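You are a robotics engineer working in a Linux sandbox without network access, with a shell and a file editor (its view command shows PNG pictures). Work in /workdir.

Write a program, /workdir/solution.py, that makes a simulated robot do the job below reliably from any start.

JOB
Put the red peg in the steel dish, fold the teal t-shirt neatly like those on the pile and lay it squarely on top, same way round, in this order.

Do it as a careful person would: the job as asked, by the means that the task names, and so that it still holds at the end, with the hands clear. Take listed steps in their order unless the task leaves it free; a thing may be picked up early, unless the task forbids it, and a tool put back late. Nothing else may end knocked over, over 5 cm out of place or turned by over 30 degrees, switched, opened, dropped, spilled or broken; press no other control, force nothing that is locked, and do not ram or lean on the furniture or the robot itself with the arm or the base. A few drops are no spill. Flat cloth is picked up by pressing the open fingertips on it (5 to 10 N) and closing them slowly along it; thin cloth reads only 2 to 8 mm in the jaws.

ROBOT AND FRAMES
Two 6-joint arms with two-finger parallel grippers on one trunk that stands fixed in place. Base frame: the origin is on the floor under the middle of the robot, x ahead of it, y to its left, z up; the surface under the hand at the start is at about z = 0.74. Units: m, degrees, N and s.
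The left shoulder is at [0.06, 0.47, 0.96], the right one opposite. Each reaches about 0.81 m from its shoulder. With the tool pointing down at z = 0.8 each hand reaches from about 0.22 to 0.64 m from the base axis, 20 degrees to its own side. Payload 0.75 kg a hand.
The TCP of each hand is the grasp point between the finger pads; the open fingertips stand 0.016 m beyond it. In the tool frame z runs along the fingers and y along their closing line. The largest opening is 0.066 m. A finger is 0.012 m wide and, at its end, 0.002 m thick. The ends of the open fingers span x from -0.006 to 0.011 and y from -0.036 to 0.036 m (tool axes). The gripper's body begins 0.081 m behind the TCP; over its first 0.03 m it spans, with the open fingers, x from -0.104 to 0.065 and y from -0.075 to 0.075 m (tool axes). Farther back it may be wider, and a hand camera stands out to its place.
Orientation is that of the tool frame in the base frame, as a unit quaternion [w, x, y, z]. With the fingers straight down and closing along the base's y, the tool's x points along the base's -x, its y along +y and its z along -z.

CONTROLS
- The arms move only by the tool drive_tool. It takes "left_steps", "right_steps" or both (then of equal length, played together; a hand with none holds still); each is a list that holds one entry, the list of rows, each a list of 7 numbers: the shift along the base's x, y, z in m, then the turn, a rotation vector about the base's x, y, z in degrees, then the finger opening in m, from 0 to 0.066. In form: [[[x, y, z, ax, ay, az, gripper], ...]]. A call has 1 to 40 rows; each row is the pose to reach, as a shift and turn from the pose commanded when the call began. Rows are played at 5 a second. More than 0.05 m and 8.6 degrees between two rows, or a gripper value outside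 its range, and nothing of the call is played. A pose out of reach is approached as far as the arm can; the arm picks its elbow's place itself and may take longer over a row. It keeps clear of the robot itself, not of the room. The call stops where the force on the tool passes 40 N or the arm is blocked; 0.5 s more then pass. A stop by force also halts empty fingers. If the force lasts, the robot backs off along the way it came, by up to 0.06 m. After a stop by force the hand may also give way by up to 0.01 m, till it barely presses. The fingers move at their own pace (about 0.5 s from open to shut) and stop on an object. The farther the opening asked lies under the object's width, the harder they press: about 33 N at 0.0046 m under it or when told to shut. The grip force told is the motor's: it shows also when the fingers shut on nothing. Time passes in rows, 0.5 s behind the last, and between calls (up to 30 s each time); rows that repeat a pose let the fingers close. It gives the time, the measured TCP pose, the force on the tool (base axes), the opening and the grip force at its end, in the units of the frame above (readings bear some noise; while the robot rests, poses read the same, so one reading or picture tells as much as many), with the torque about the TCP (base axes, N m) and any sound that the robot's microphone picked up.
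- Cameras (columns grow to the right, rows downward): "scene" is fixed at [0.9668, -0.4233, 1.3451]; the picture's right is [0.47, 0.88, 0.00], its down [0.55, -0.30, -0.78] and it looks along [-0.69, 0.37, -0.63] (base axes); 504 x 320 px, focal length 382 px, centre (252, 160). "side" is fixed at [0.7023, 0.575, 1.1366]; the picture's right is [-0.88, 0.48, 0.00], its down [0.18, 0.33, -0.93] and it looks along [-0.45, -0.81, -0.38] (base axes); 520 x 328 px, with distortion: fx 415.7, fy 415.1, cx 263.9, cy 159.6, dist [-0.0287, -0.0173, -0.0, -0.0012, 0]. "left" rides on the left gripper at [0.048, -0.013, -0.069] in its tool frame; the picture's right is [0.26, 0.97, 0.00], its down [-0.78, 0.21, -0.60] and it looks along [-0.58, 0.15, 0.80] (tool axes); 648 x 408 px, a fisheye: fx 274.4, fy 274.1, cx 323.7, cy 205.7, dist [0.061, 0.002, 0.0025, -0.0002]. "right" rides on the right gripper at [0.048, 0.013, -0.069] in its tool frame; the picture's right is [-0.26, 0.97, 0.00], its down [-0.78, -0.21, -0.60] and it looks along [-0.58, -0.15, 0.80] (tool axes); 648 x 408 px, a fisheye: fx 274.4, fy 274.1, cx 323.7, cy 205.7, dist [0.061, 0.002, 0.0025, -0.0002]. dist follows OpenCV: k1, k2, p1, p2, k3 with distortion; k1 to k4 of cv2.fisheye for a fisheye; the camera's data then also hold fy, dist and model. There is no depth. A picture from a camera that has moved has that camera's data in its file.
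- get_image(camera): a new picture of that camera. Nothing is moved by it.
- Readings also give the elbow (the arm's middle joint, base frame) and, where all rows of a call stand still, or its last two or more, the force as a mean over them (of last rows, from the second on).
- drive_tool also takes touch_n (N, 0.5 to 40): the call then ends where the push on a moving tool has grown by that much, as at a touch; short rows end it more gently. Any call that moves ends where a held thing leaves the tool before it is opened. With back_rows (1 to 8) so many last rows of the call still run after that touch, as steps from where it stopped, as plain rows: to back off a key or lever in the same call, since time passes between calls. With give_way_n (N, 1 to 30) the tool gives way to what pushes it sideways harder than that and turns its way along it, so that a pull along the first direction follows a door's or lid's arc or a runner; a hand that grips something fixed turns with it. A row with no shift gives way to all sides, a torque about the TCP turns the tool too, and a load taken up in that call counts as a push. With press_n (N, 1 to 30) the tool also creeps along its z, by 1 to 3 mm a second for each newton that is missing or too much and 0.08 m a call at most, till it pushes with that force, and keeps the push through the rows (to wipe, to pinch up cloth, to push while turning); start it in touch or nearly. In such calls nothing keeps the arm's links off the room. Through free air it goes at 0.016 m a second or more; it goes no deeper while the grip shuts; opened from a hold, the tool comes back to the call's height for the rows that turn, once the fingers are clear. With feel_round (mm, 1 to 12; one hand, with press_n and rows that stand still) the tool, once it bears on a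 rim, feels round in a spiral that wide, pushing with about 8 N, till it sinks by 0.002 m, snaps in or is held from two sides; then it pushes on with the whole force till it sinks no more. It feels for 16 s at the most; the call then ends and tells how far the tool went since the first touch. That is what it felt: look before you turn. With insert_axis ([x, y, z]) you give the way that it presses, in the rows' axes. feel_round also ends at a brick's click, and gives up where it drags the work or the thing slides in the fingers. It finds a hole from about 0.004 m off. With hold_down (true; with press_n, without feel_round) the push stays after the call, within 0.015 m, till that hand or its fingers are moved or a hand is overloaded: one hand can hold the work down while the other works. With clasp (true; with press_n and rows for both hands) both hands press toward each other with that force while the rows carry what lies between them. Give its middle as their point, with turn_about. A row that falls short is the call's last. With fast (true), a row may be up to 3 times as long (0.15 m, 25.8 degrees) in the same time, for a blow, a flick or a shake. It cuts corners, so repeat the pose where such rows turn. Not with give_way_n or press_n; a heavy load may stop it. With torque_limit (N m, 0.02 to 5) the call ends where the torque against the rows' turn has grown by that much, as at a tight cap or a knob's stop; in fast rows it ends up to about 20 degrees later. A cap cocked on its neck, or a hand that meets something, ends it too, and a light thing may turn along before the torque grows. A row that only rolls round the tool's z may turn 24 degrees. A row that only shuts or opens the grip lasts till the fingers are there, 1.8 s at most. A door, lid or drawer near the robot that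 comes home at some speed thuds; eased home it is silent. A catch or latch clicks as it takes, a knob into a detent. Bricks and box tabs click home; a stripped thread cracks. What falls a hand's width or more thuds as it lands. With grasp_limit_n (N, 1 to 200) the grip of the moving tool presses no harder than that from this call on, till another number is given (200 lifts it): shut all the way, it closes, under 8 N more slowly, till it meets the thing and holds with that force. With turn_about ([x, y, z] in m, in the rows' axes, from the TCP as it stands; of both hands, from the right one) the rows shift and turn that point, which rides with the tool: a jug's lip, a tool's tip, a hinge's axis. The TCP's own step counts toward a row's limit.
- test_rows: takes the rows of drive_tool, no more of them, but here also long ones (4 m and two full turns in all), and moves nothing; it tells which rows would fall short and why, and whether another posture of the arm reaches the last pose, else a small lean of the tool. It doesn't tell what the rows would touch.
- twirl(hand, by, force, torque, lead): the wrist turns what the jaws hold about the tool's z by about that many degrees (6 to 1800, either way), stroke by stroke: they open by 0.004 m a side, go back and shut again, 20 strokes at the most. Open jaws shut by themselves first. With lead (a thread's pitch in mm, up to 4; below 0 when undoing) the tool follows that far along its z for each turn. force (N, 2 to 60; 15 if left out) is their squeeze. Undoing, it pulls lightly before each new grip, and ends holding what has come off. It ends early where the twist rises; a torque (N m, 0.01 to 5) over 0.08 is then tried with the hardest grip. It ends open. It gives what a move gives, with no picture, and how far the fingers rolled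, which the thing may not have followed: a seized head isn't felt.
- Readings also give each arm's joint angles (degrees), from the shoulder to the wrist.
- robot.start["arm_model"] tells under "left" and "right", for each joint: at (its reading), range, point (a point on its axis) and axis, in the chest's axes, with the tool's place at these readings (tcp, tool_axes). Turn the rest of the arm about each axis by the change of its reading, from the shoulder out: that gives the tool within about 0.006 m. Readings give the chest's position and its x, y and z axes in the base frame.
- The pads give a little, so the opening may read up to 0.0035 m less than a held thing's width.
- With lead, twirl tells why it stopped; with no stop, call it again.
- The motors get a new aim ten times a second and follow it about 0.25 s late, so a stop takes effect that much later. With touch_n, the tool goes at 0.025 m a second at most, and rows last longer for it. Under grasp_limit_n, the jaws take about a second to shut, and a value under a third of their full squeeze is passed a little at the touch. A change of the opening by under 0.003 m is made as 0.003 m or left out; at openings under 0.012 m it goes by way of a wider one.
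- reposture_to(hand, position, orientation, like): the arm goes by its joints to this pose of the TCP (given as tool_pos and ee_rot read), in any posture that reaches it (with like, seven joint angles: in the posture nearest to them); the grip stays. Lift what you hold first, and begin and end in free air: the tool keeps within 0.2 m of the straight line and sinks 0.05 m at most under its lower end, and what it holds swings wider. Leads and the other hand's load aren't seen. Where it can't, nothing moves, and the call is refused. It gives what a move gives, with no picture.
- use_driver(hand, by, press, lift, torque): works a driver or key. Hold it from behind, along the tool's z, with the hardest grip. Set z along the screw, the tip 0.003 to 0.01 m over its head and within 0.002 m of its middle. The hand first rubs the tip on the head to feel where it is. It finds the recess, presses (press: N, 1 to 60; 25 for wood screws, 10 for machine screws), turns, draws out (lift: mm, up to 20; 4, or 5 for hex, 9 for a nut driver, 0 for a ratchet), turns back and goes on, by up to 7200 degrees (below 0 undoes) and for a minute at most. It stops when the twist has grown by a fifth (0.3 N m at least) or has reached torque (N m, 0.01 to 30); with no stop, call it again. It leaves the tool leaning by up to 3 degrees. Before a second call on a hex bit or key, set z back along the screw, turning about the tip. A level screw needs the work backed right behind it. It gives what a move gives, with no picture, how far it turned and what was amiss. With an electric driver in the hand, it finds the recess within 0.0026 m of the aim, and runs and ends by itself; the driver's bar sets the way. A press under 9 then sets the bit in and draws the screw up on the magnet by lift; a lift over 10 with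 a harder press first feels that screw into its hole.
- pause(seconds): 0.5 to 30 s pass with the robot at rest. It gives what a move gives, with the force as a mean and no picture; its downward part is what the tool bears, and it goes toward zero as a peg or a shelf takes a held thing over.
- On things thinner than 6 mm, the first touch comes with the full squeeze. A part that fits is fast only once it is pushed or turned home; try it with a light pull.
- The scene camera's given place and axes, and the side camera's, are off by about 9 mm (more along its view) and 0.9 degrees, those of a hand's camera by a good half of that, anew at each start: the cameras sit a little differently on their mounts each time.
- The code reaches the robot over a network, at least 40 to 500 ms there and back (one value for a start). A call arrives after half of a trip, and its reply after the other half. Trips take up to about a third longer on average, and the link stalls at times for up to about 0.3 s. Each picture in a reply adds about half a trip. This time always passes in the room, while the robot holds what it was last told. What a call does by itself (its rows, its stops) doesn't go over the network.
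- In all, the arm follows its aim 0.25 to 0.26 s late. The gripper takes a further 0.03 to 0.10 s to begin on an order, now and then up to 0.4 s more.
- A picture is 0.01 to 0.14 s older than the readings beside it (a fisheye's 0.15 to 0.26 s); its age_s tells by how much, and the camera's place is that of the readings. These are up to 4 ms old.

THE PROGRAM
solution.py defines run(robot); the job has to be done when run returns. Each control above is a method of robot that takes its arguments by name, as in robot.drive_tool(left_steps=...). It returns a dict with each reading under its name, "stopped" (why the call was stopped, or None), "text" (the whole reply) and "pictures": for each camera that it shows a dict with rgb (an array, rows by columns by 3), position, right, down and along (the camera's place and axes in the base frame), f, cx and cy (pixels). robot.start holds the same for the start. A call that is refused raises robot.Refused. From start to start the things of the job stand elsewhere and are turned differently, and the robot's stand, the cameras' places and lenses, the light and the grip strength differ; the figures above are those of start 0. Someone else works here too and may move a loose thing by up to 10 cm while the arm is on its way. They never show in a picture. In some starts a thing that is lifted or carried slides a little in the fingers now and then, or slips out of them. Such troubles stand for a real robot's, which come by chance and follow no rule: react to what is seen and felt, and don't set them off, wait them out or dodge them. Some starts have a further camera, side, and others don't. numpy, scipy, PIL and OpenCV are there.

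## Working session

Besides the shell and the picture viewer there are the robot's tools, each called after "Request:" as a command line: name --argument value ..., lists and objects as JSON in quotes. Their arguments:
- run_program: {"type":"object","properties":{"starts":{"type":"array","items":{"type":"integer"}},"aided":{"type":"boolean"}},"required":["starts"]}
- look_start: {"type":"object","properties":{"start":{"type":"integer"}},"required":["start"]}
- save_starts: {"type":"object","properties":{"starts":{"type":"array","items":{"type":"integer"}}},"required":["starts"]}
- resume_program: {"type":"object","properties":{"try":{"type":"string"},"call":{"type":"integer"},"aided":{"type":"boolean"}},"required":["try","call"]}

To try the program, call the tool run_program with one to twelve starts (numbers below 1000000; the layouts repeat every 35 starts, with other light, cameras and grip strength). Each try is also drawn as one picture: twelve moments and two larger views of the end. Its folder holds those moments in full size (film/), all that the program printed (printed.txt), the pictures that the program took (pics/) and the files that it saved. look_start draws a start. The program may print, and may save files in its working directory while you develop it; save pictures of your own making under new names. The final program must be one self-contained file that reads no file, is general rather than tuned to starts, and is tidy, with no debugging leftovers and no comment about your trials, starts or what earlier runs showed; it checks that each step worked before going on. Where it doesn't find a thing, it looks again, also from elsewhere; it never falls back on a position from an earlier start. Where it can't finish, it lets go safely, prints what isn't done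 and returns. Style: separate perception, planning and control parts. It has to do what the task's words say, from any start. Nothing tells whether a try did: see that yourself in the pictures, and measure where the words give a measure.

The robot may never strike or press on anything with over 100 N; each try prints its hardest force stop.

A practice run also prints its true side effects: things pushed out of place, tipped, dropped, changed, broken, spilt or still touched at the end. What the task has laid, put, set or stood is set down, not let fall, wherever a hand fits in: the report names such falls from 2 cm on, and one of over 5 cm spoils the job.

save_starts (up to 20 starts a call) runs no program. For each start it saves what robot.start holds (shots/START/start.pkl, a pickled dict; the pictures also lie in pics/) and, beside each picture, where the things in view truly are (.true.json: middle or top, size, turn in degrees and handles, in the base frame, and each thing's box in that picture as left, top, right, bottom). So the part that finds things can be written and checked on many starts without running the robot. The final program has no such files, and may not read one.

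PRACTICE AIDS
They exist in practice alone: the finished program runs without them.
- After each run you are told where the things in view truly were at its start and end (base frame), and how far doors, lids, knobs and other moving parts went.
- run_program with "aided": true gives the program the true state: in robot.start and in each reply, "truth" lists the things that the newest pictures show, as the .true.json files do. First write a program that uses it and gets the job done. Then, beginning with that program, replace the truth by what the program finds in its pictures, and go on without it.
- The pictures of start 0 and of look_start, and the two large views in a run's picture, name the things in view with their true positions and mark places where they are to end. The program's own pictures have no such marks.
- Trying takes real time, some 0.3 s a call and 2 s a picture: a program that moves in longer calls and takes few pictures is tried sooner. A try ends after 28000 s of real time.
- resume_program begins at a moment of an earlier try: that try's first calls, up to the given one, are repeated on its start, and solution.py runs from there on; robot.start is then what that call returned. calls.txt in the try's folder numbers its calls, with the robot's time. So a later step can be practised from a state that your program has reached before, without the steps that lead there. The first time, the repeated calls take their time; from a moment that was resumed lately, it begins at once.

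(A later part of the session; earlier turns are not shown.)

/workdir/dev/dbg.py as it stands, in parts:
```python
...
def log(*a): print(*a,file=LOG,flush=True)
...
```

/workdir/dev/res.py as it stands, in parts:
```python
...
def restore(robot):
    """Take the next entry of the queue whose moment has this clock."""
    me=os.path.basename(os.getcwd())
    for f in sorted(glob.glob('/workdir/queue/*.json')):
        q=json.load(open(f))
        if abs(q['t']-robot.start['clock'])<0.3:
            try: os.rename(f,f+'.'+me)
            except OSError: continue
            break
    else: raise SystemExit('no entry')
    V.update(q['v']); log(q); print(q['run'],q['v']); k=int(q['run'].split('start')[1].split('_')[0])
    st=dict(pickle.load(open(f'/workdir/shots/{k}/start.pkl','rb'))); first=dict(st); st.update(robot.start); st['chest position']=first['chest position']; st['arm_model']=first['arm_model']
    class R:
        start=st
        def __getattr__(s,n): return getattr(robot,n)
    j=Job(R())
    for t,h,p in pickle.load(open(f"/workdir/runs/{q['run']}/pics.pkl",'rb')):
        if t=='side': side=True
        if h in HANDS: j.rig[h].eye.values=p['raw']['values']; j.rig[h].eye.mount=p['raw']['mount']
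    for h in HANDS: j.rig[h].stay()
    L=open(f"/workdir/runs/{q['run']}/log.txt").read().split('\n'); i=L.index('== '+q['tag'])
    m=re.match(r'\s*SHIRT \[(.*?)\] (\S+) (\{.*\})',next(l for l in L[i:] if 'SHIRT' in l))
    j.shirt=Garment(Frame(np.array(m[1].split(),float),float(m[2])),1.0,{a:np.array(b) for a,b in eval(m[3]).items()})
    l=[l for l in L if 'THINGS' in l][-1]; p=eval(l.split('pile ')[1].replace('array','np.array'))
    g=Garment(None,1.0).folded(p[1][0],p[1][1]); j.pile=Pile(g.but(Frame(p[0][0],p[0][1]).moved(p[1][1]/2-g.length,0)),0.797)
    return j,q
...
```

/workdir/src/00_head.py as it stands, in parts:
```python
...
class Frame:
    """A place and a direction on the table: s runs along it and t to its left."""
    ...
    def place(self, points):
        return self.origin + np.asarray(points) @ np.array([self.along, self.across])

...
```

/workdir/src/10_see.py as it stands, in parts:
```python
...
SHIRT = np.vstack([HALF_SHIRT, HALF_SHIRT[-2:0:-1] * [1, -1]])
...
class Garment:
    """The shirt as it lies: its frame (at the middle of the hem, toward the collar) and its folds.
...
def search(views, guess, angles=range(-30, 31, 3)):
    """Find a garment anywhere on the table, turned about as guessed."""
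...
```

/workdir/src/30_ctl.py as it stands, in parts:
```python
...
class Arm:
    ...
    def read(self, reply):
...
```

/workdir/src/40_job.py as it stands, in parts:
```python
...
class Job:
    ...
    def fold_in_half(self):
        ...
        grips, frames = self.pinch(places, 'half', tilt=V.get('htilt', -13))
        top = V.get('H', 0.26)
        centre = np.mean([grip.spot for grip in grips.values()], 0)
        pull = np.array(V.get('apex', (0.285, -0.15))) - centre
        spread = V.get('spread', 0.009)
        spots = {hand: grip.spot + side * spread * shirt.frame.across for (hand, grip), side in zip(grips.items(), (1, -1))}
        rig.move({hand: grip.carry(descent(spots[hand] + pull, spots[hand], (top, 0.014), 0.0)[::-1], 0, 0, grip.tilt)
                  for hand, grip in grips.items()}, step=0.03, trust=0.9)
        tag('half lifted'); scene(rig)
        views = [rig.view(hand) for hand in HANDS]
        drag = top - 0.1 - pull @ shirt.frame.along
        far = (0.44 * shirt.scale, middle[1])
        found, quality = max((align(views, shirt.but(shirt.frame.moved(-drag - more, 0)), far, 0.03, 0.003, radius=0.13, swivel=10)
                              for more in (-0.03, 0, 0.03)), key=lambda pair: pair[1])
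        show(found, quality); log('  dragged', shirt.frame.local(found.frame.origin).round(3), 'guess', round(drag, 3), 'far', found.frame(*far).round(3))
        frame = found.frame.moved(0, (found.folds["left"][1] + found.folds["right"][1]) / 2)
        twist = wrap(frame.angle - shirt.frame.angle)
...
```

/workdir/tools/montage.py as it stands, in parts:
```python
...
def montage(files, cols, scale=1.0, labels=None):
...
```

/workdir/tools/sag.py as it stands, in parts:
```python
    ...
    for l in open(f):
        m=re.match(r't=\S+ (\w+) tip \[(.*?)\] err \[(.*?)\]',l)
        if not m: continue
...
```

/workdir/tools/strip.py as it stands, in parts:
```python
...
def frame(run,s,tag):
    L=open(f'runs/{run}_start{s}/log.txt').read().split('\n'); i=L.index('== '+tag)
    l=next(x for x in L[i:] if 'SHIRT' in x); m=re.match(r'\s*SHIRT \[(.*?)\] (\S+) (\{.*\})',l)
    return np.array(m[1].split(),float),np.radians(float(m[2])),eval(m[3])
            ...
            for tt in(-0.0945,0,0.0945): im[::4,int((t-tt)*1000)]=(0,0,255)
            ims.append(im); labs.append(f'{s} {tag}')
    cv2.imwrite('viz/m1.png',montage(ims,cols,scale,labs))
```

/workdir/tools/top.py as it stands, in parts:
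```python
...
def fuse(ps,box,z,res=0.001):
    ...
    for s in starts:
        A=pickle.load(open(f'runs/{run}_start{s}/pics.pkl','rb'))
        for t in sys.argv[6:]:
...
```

View /workdir/viz/a.png

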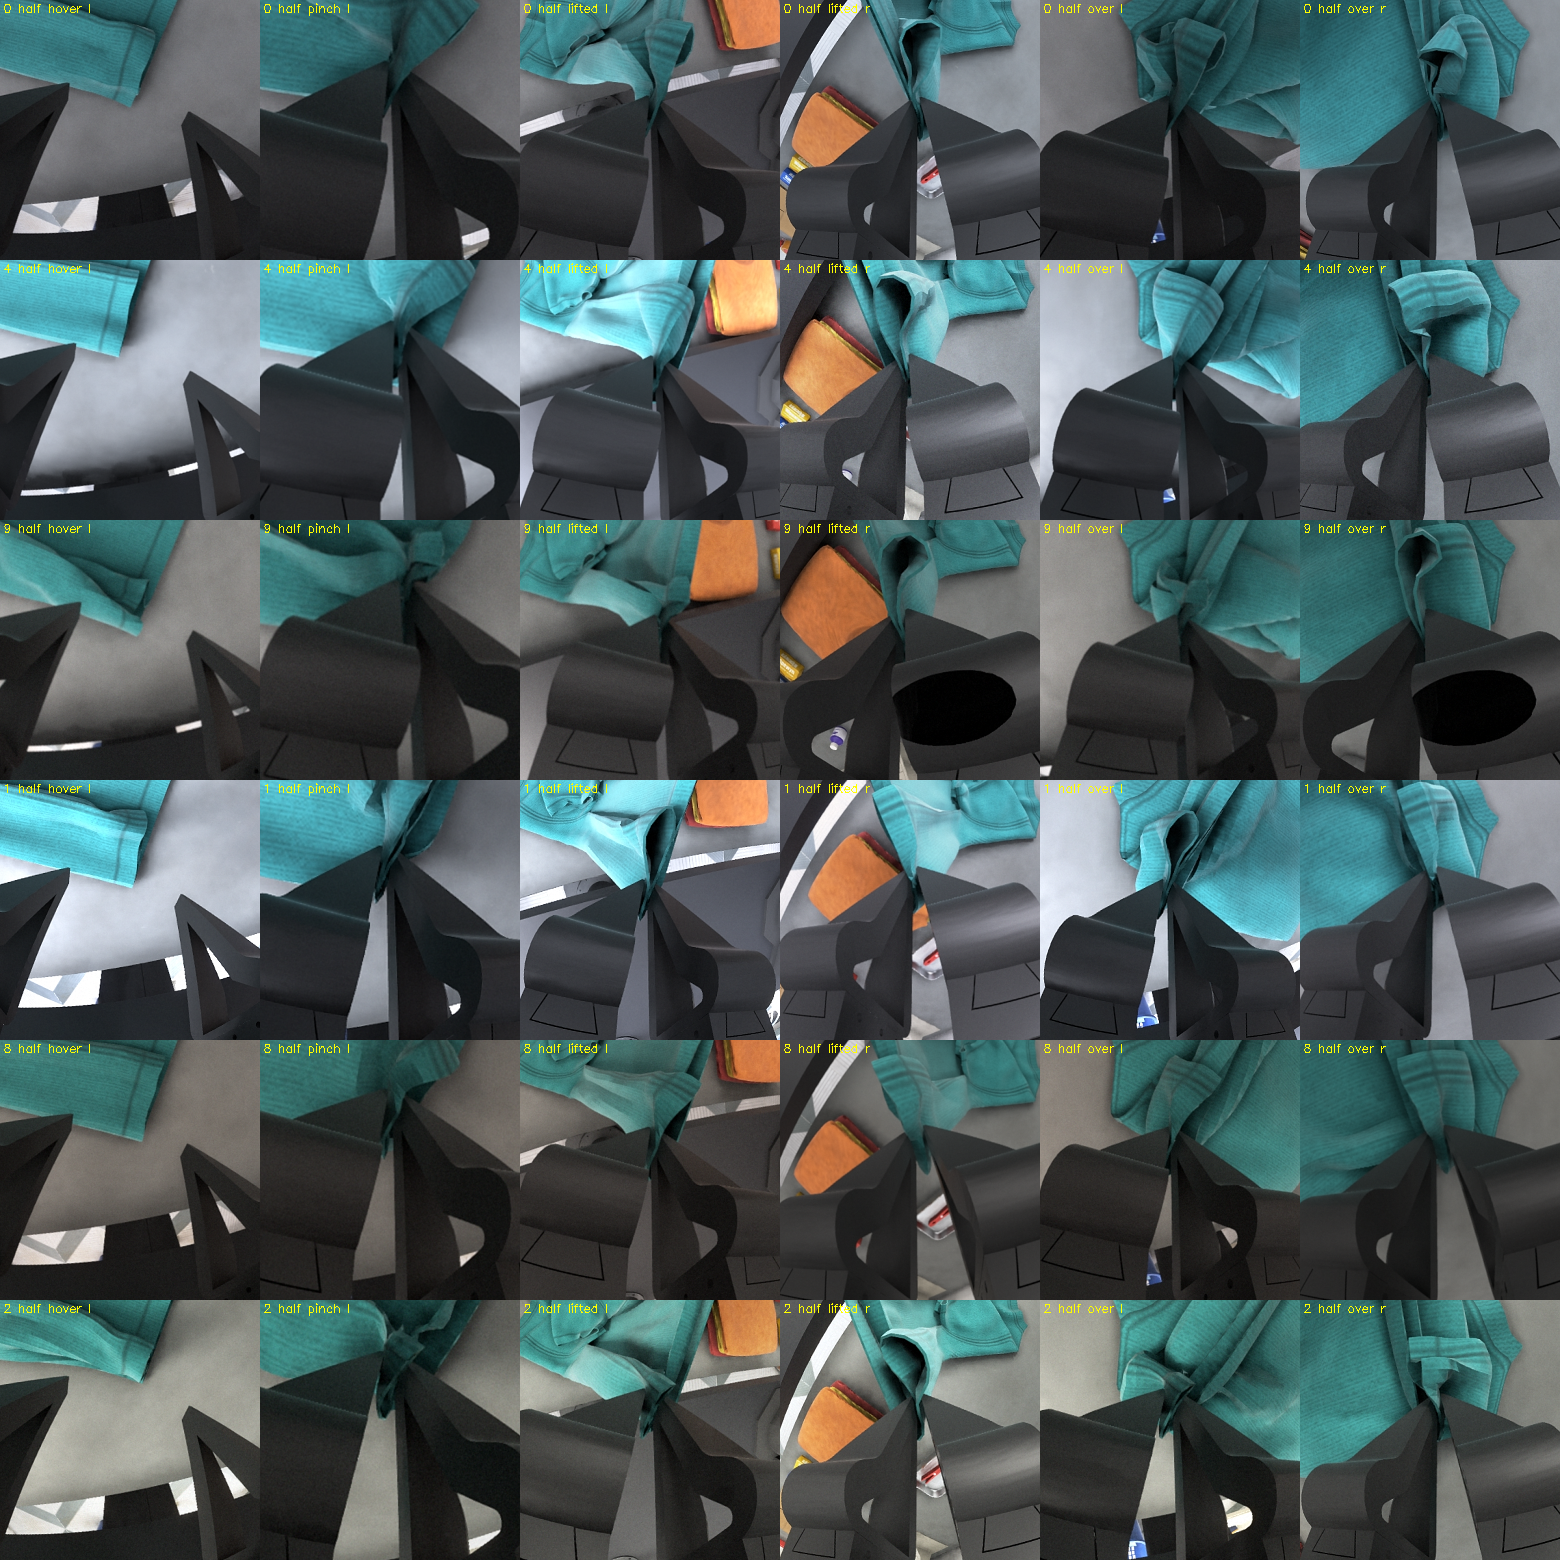

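View /workdir/viz/m1.png

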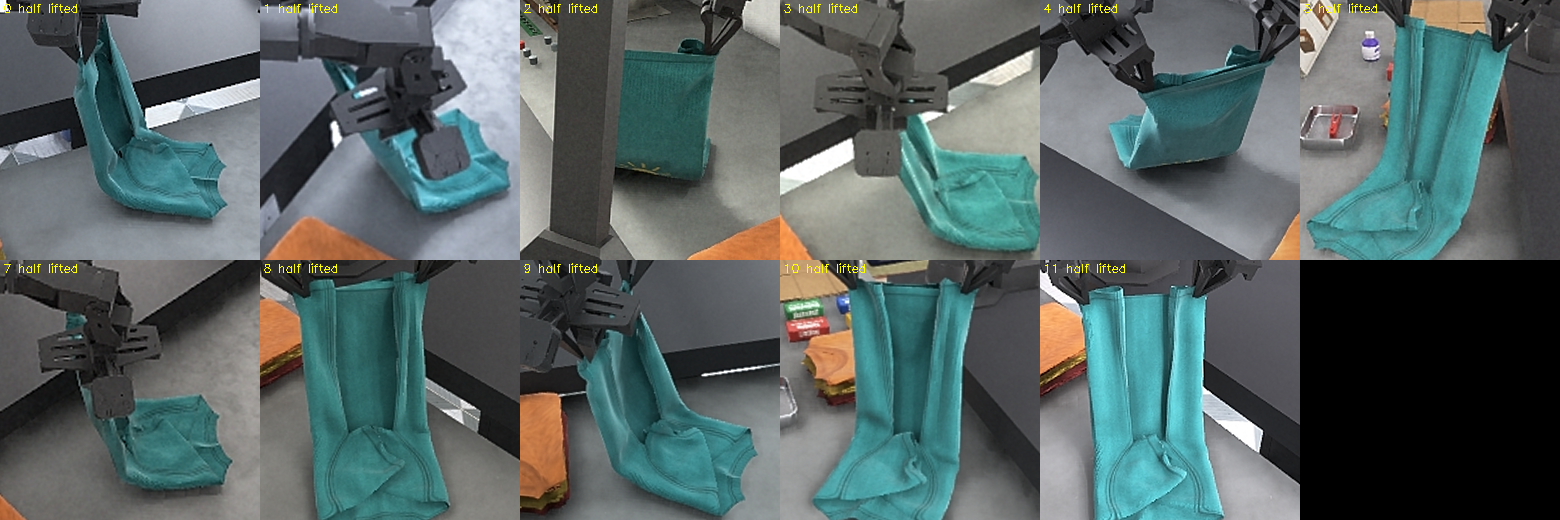

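```bash
cd /workdir; cat > tools/t_half.py <<'E'
import sys,re,pickle; sys.path.insert(0,'tools')
from top import *; from views import *
run=sys.argv[1]; ims=[];labs=[]
for s in sys.argv[2].split(','):
    L=open(f'runs/{run}_start{s}/log.txt').read().split('\n'); A=pickle.load(open(f'runs/{run}_start{s}/pics.pkl','rb')); o=[]
    for tag in ('strip','half lifted','half'):
        i=L.index('== '+tag); m=re.match(r'\s*SHIRT \[(.*?)\] (\S+) (\{.*\})',next(l for l in L[i:] if 'SHIRT' in l))
        g=Garment(Frame(np.array(m[1].split(),float),float(m[2])),1.0,{a:np.array(b) for a,b in eval(m[3]).items()}); o.append(g.frame.angle)
        if tag=='strip': continue
        box=(0.2,0.56,-0.2,0.16); im=fuse([p for t,c,p in A if t==tag and c!='scene'],box,0.748 if tag!='half' else 0.76)
        P=g.frame.place(g.outline); cv2.polylines(im,[np.c_[(box[3]-P[:,1])*1000,(box[1]-P[:,0])*1000].astype(np.int32)],True,(0,255,255),1)
        i=L.index('== half over')
        for l in L[i-2:i]:
            p=np.array(re.search(r'tip \[(.*?)\]',l)[1].split(),float); cv2.circle(im,(int((box[3]-p[1])*1000),int((box[1]-p[0])*1000)),4,(0,0,255),1)
        ims.append(im); labs.append(f'{s} {tag}')
    print(s,o,[re.sub(r'\s+',' ',l[l.index('tip'):l.index('F')]) for l in L[L.index('== half lifted')-2:L.index('== half lifted')]])
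cv2.imwrite('viz/m1.png',montage(ims,6,0.72,labs))
E
python3 tools/t_half.py 018 0,4,9,1,5,8,11,2,7
```

```text
0 [57.1, 53.4, 61.1] ['tip [ 0.222 -0.114 1.009] err [ 3. -8. 7.] dR [-0.2 -0.9 0.4] ', 'tip [ 0.365 -0.188 0.998] err [13. 6. -3.] dR [-0.5 -1.4 -0.2] ']
4 [55.7, 49.6, 58.2] ['tip [ 0.224 -0.115 1.003] err [ 3. -10. 1.] dR [-0.2 -0.5 -0.2] ', 'tip [ 0.352 -0.199 0.997] err [ 2. -4. -4.] dR [-1.4 0.4 -0.4] ']
9 [57.3, 53.3, 62.1] ['tip [ 0.226 -0.117 0.999] err [ 6. -11. -3.] dR [-0. -0.6 0.4] ', 'tip [ 0.361 -0.191 0.991] err [ 10. 4. -10.] dR [-0.5 -1.1 0.4] ']
1 [56.7, 55.5, 60.7] ['tip [ 0.222 -0.107 0.991] err [ 4. 1. -10.] dR [ 1.6 -0.1 0.4] ', 'tip [ 0.358 -0.193 0.992] err [ 6. -0. -9.] dR [-1.1 -0.2 0.4] ']
5 [56.5, 43.8, 56.2] ['tip [ 0.224 -0.108 0.995] err [ 2. -1. -7.] dR [1.8 0.1 0.2] ', 'tip [ 0.353 -0.198 0.993] err [ 5. -5. -8.] dR [-1.1 0. 0.3] ']
8 [56.1, 53.1, 54.5] ['tip [ 0.216 -0.111 0.992] err [ -1. -3. -10.] dR [ 1.7 0.1 -0.3] ', 'tip [ 0.358 -0.196 0.999] err [ 6. -4. -2.] dR [-0.9 0.1 -0.1] ']
11 [56.7, 49.2, 61.0] ['tip [ 0.219 -0.11 0.995] err [ 1. -3. -6.] dR [1.6 0.3 0.3] ', 'tip [ 0.355 -0.193 0.999] err [ 3. -0. -2.] dR [-1.2 0.1 0.8] ']
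2 [55.6, 57.1, 53.4] ['tip [ 0.223 -0.11 1.01 ] err [ 0. -2. 8.] dR [-0.1 -0.2 0. ] ', 'tip [ 0.358 -0.191 0.999] err [10. 2. -2.] dR [-0.7 -1. 0.6] ']
7 [57.2, 45.8, 54.8] ['tip [ 0.226 -0.114 0.999] err [ 5. -11. -2.] dR [-0. -0.8 0.4] ', 'tip [ 0.354 -0.197 0.994] err [ 5. 1. -7.] dR [-1. -0.3 0.6] ']
```

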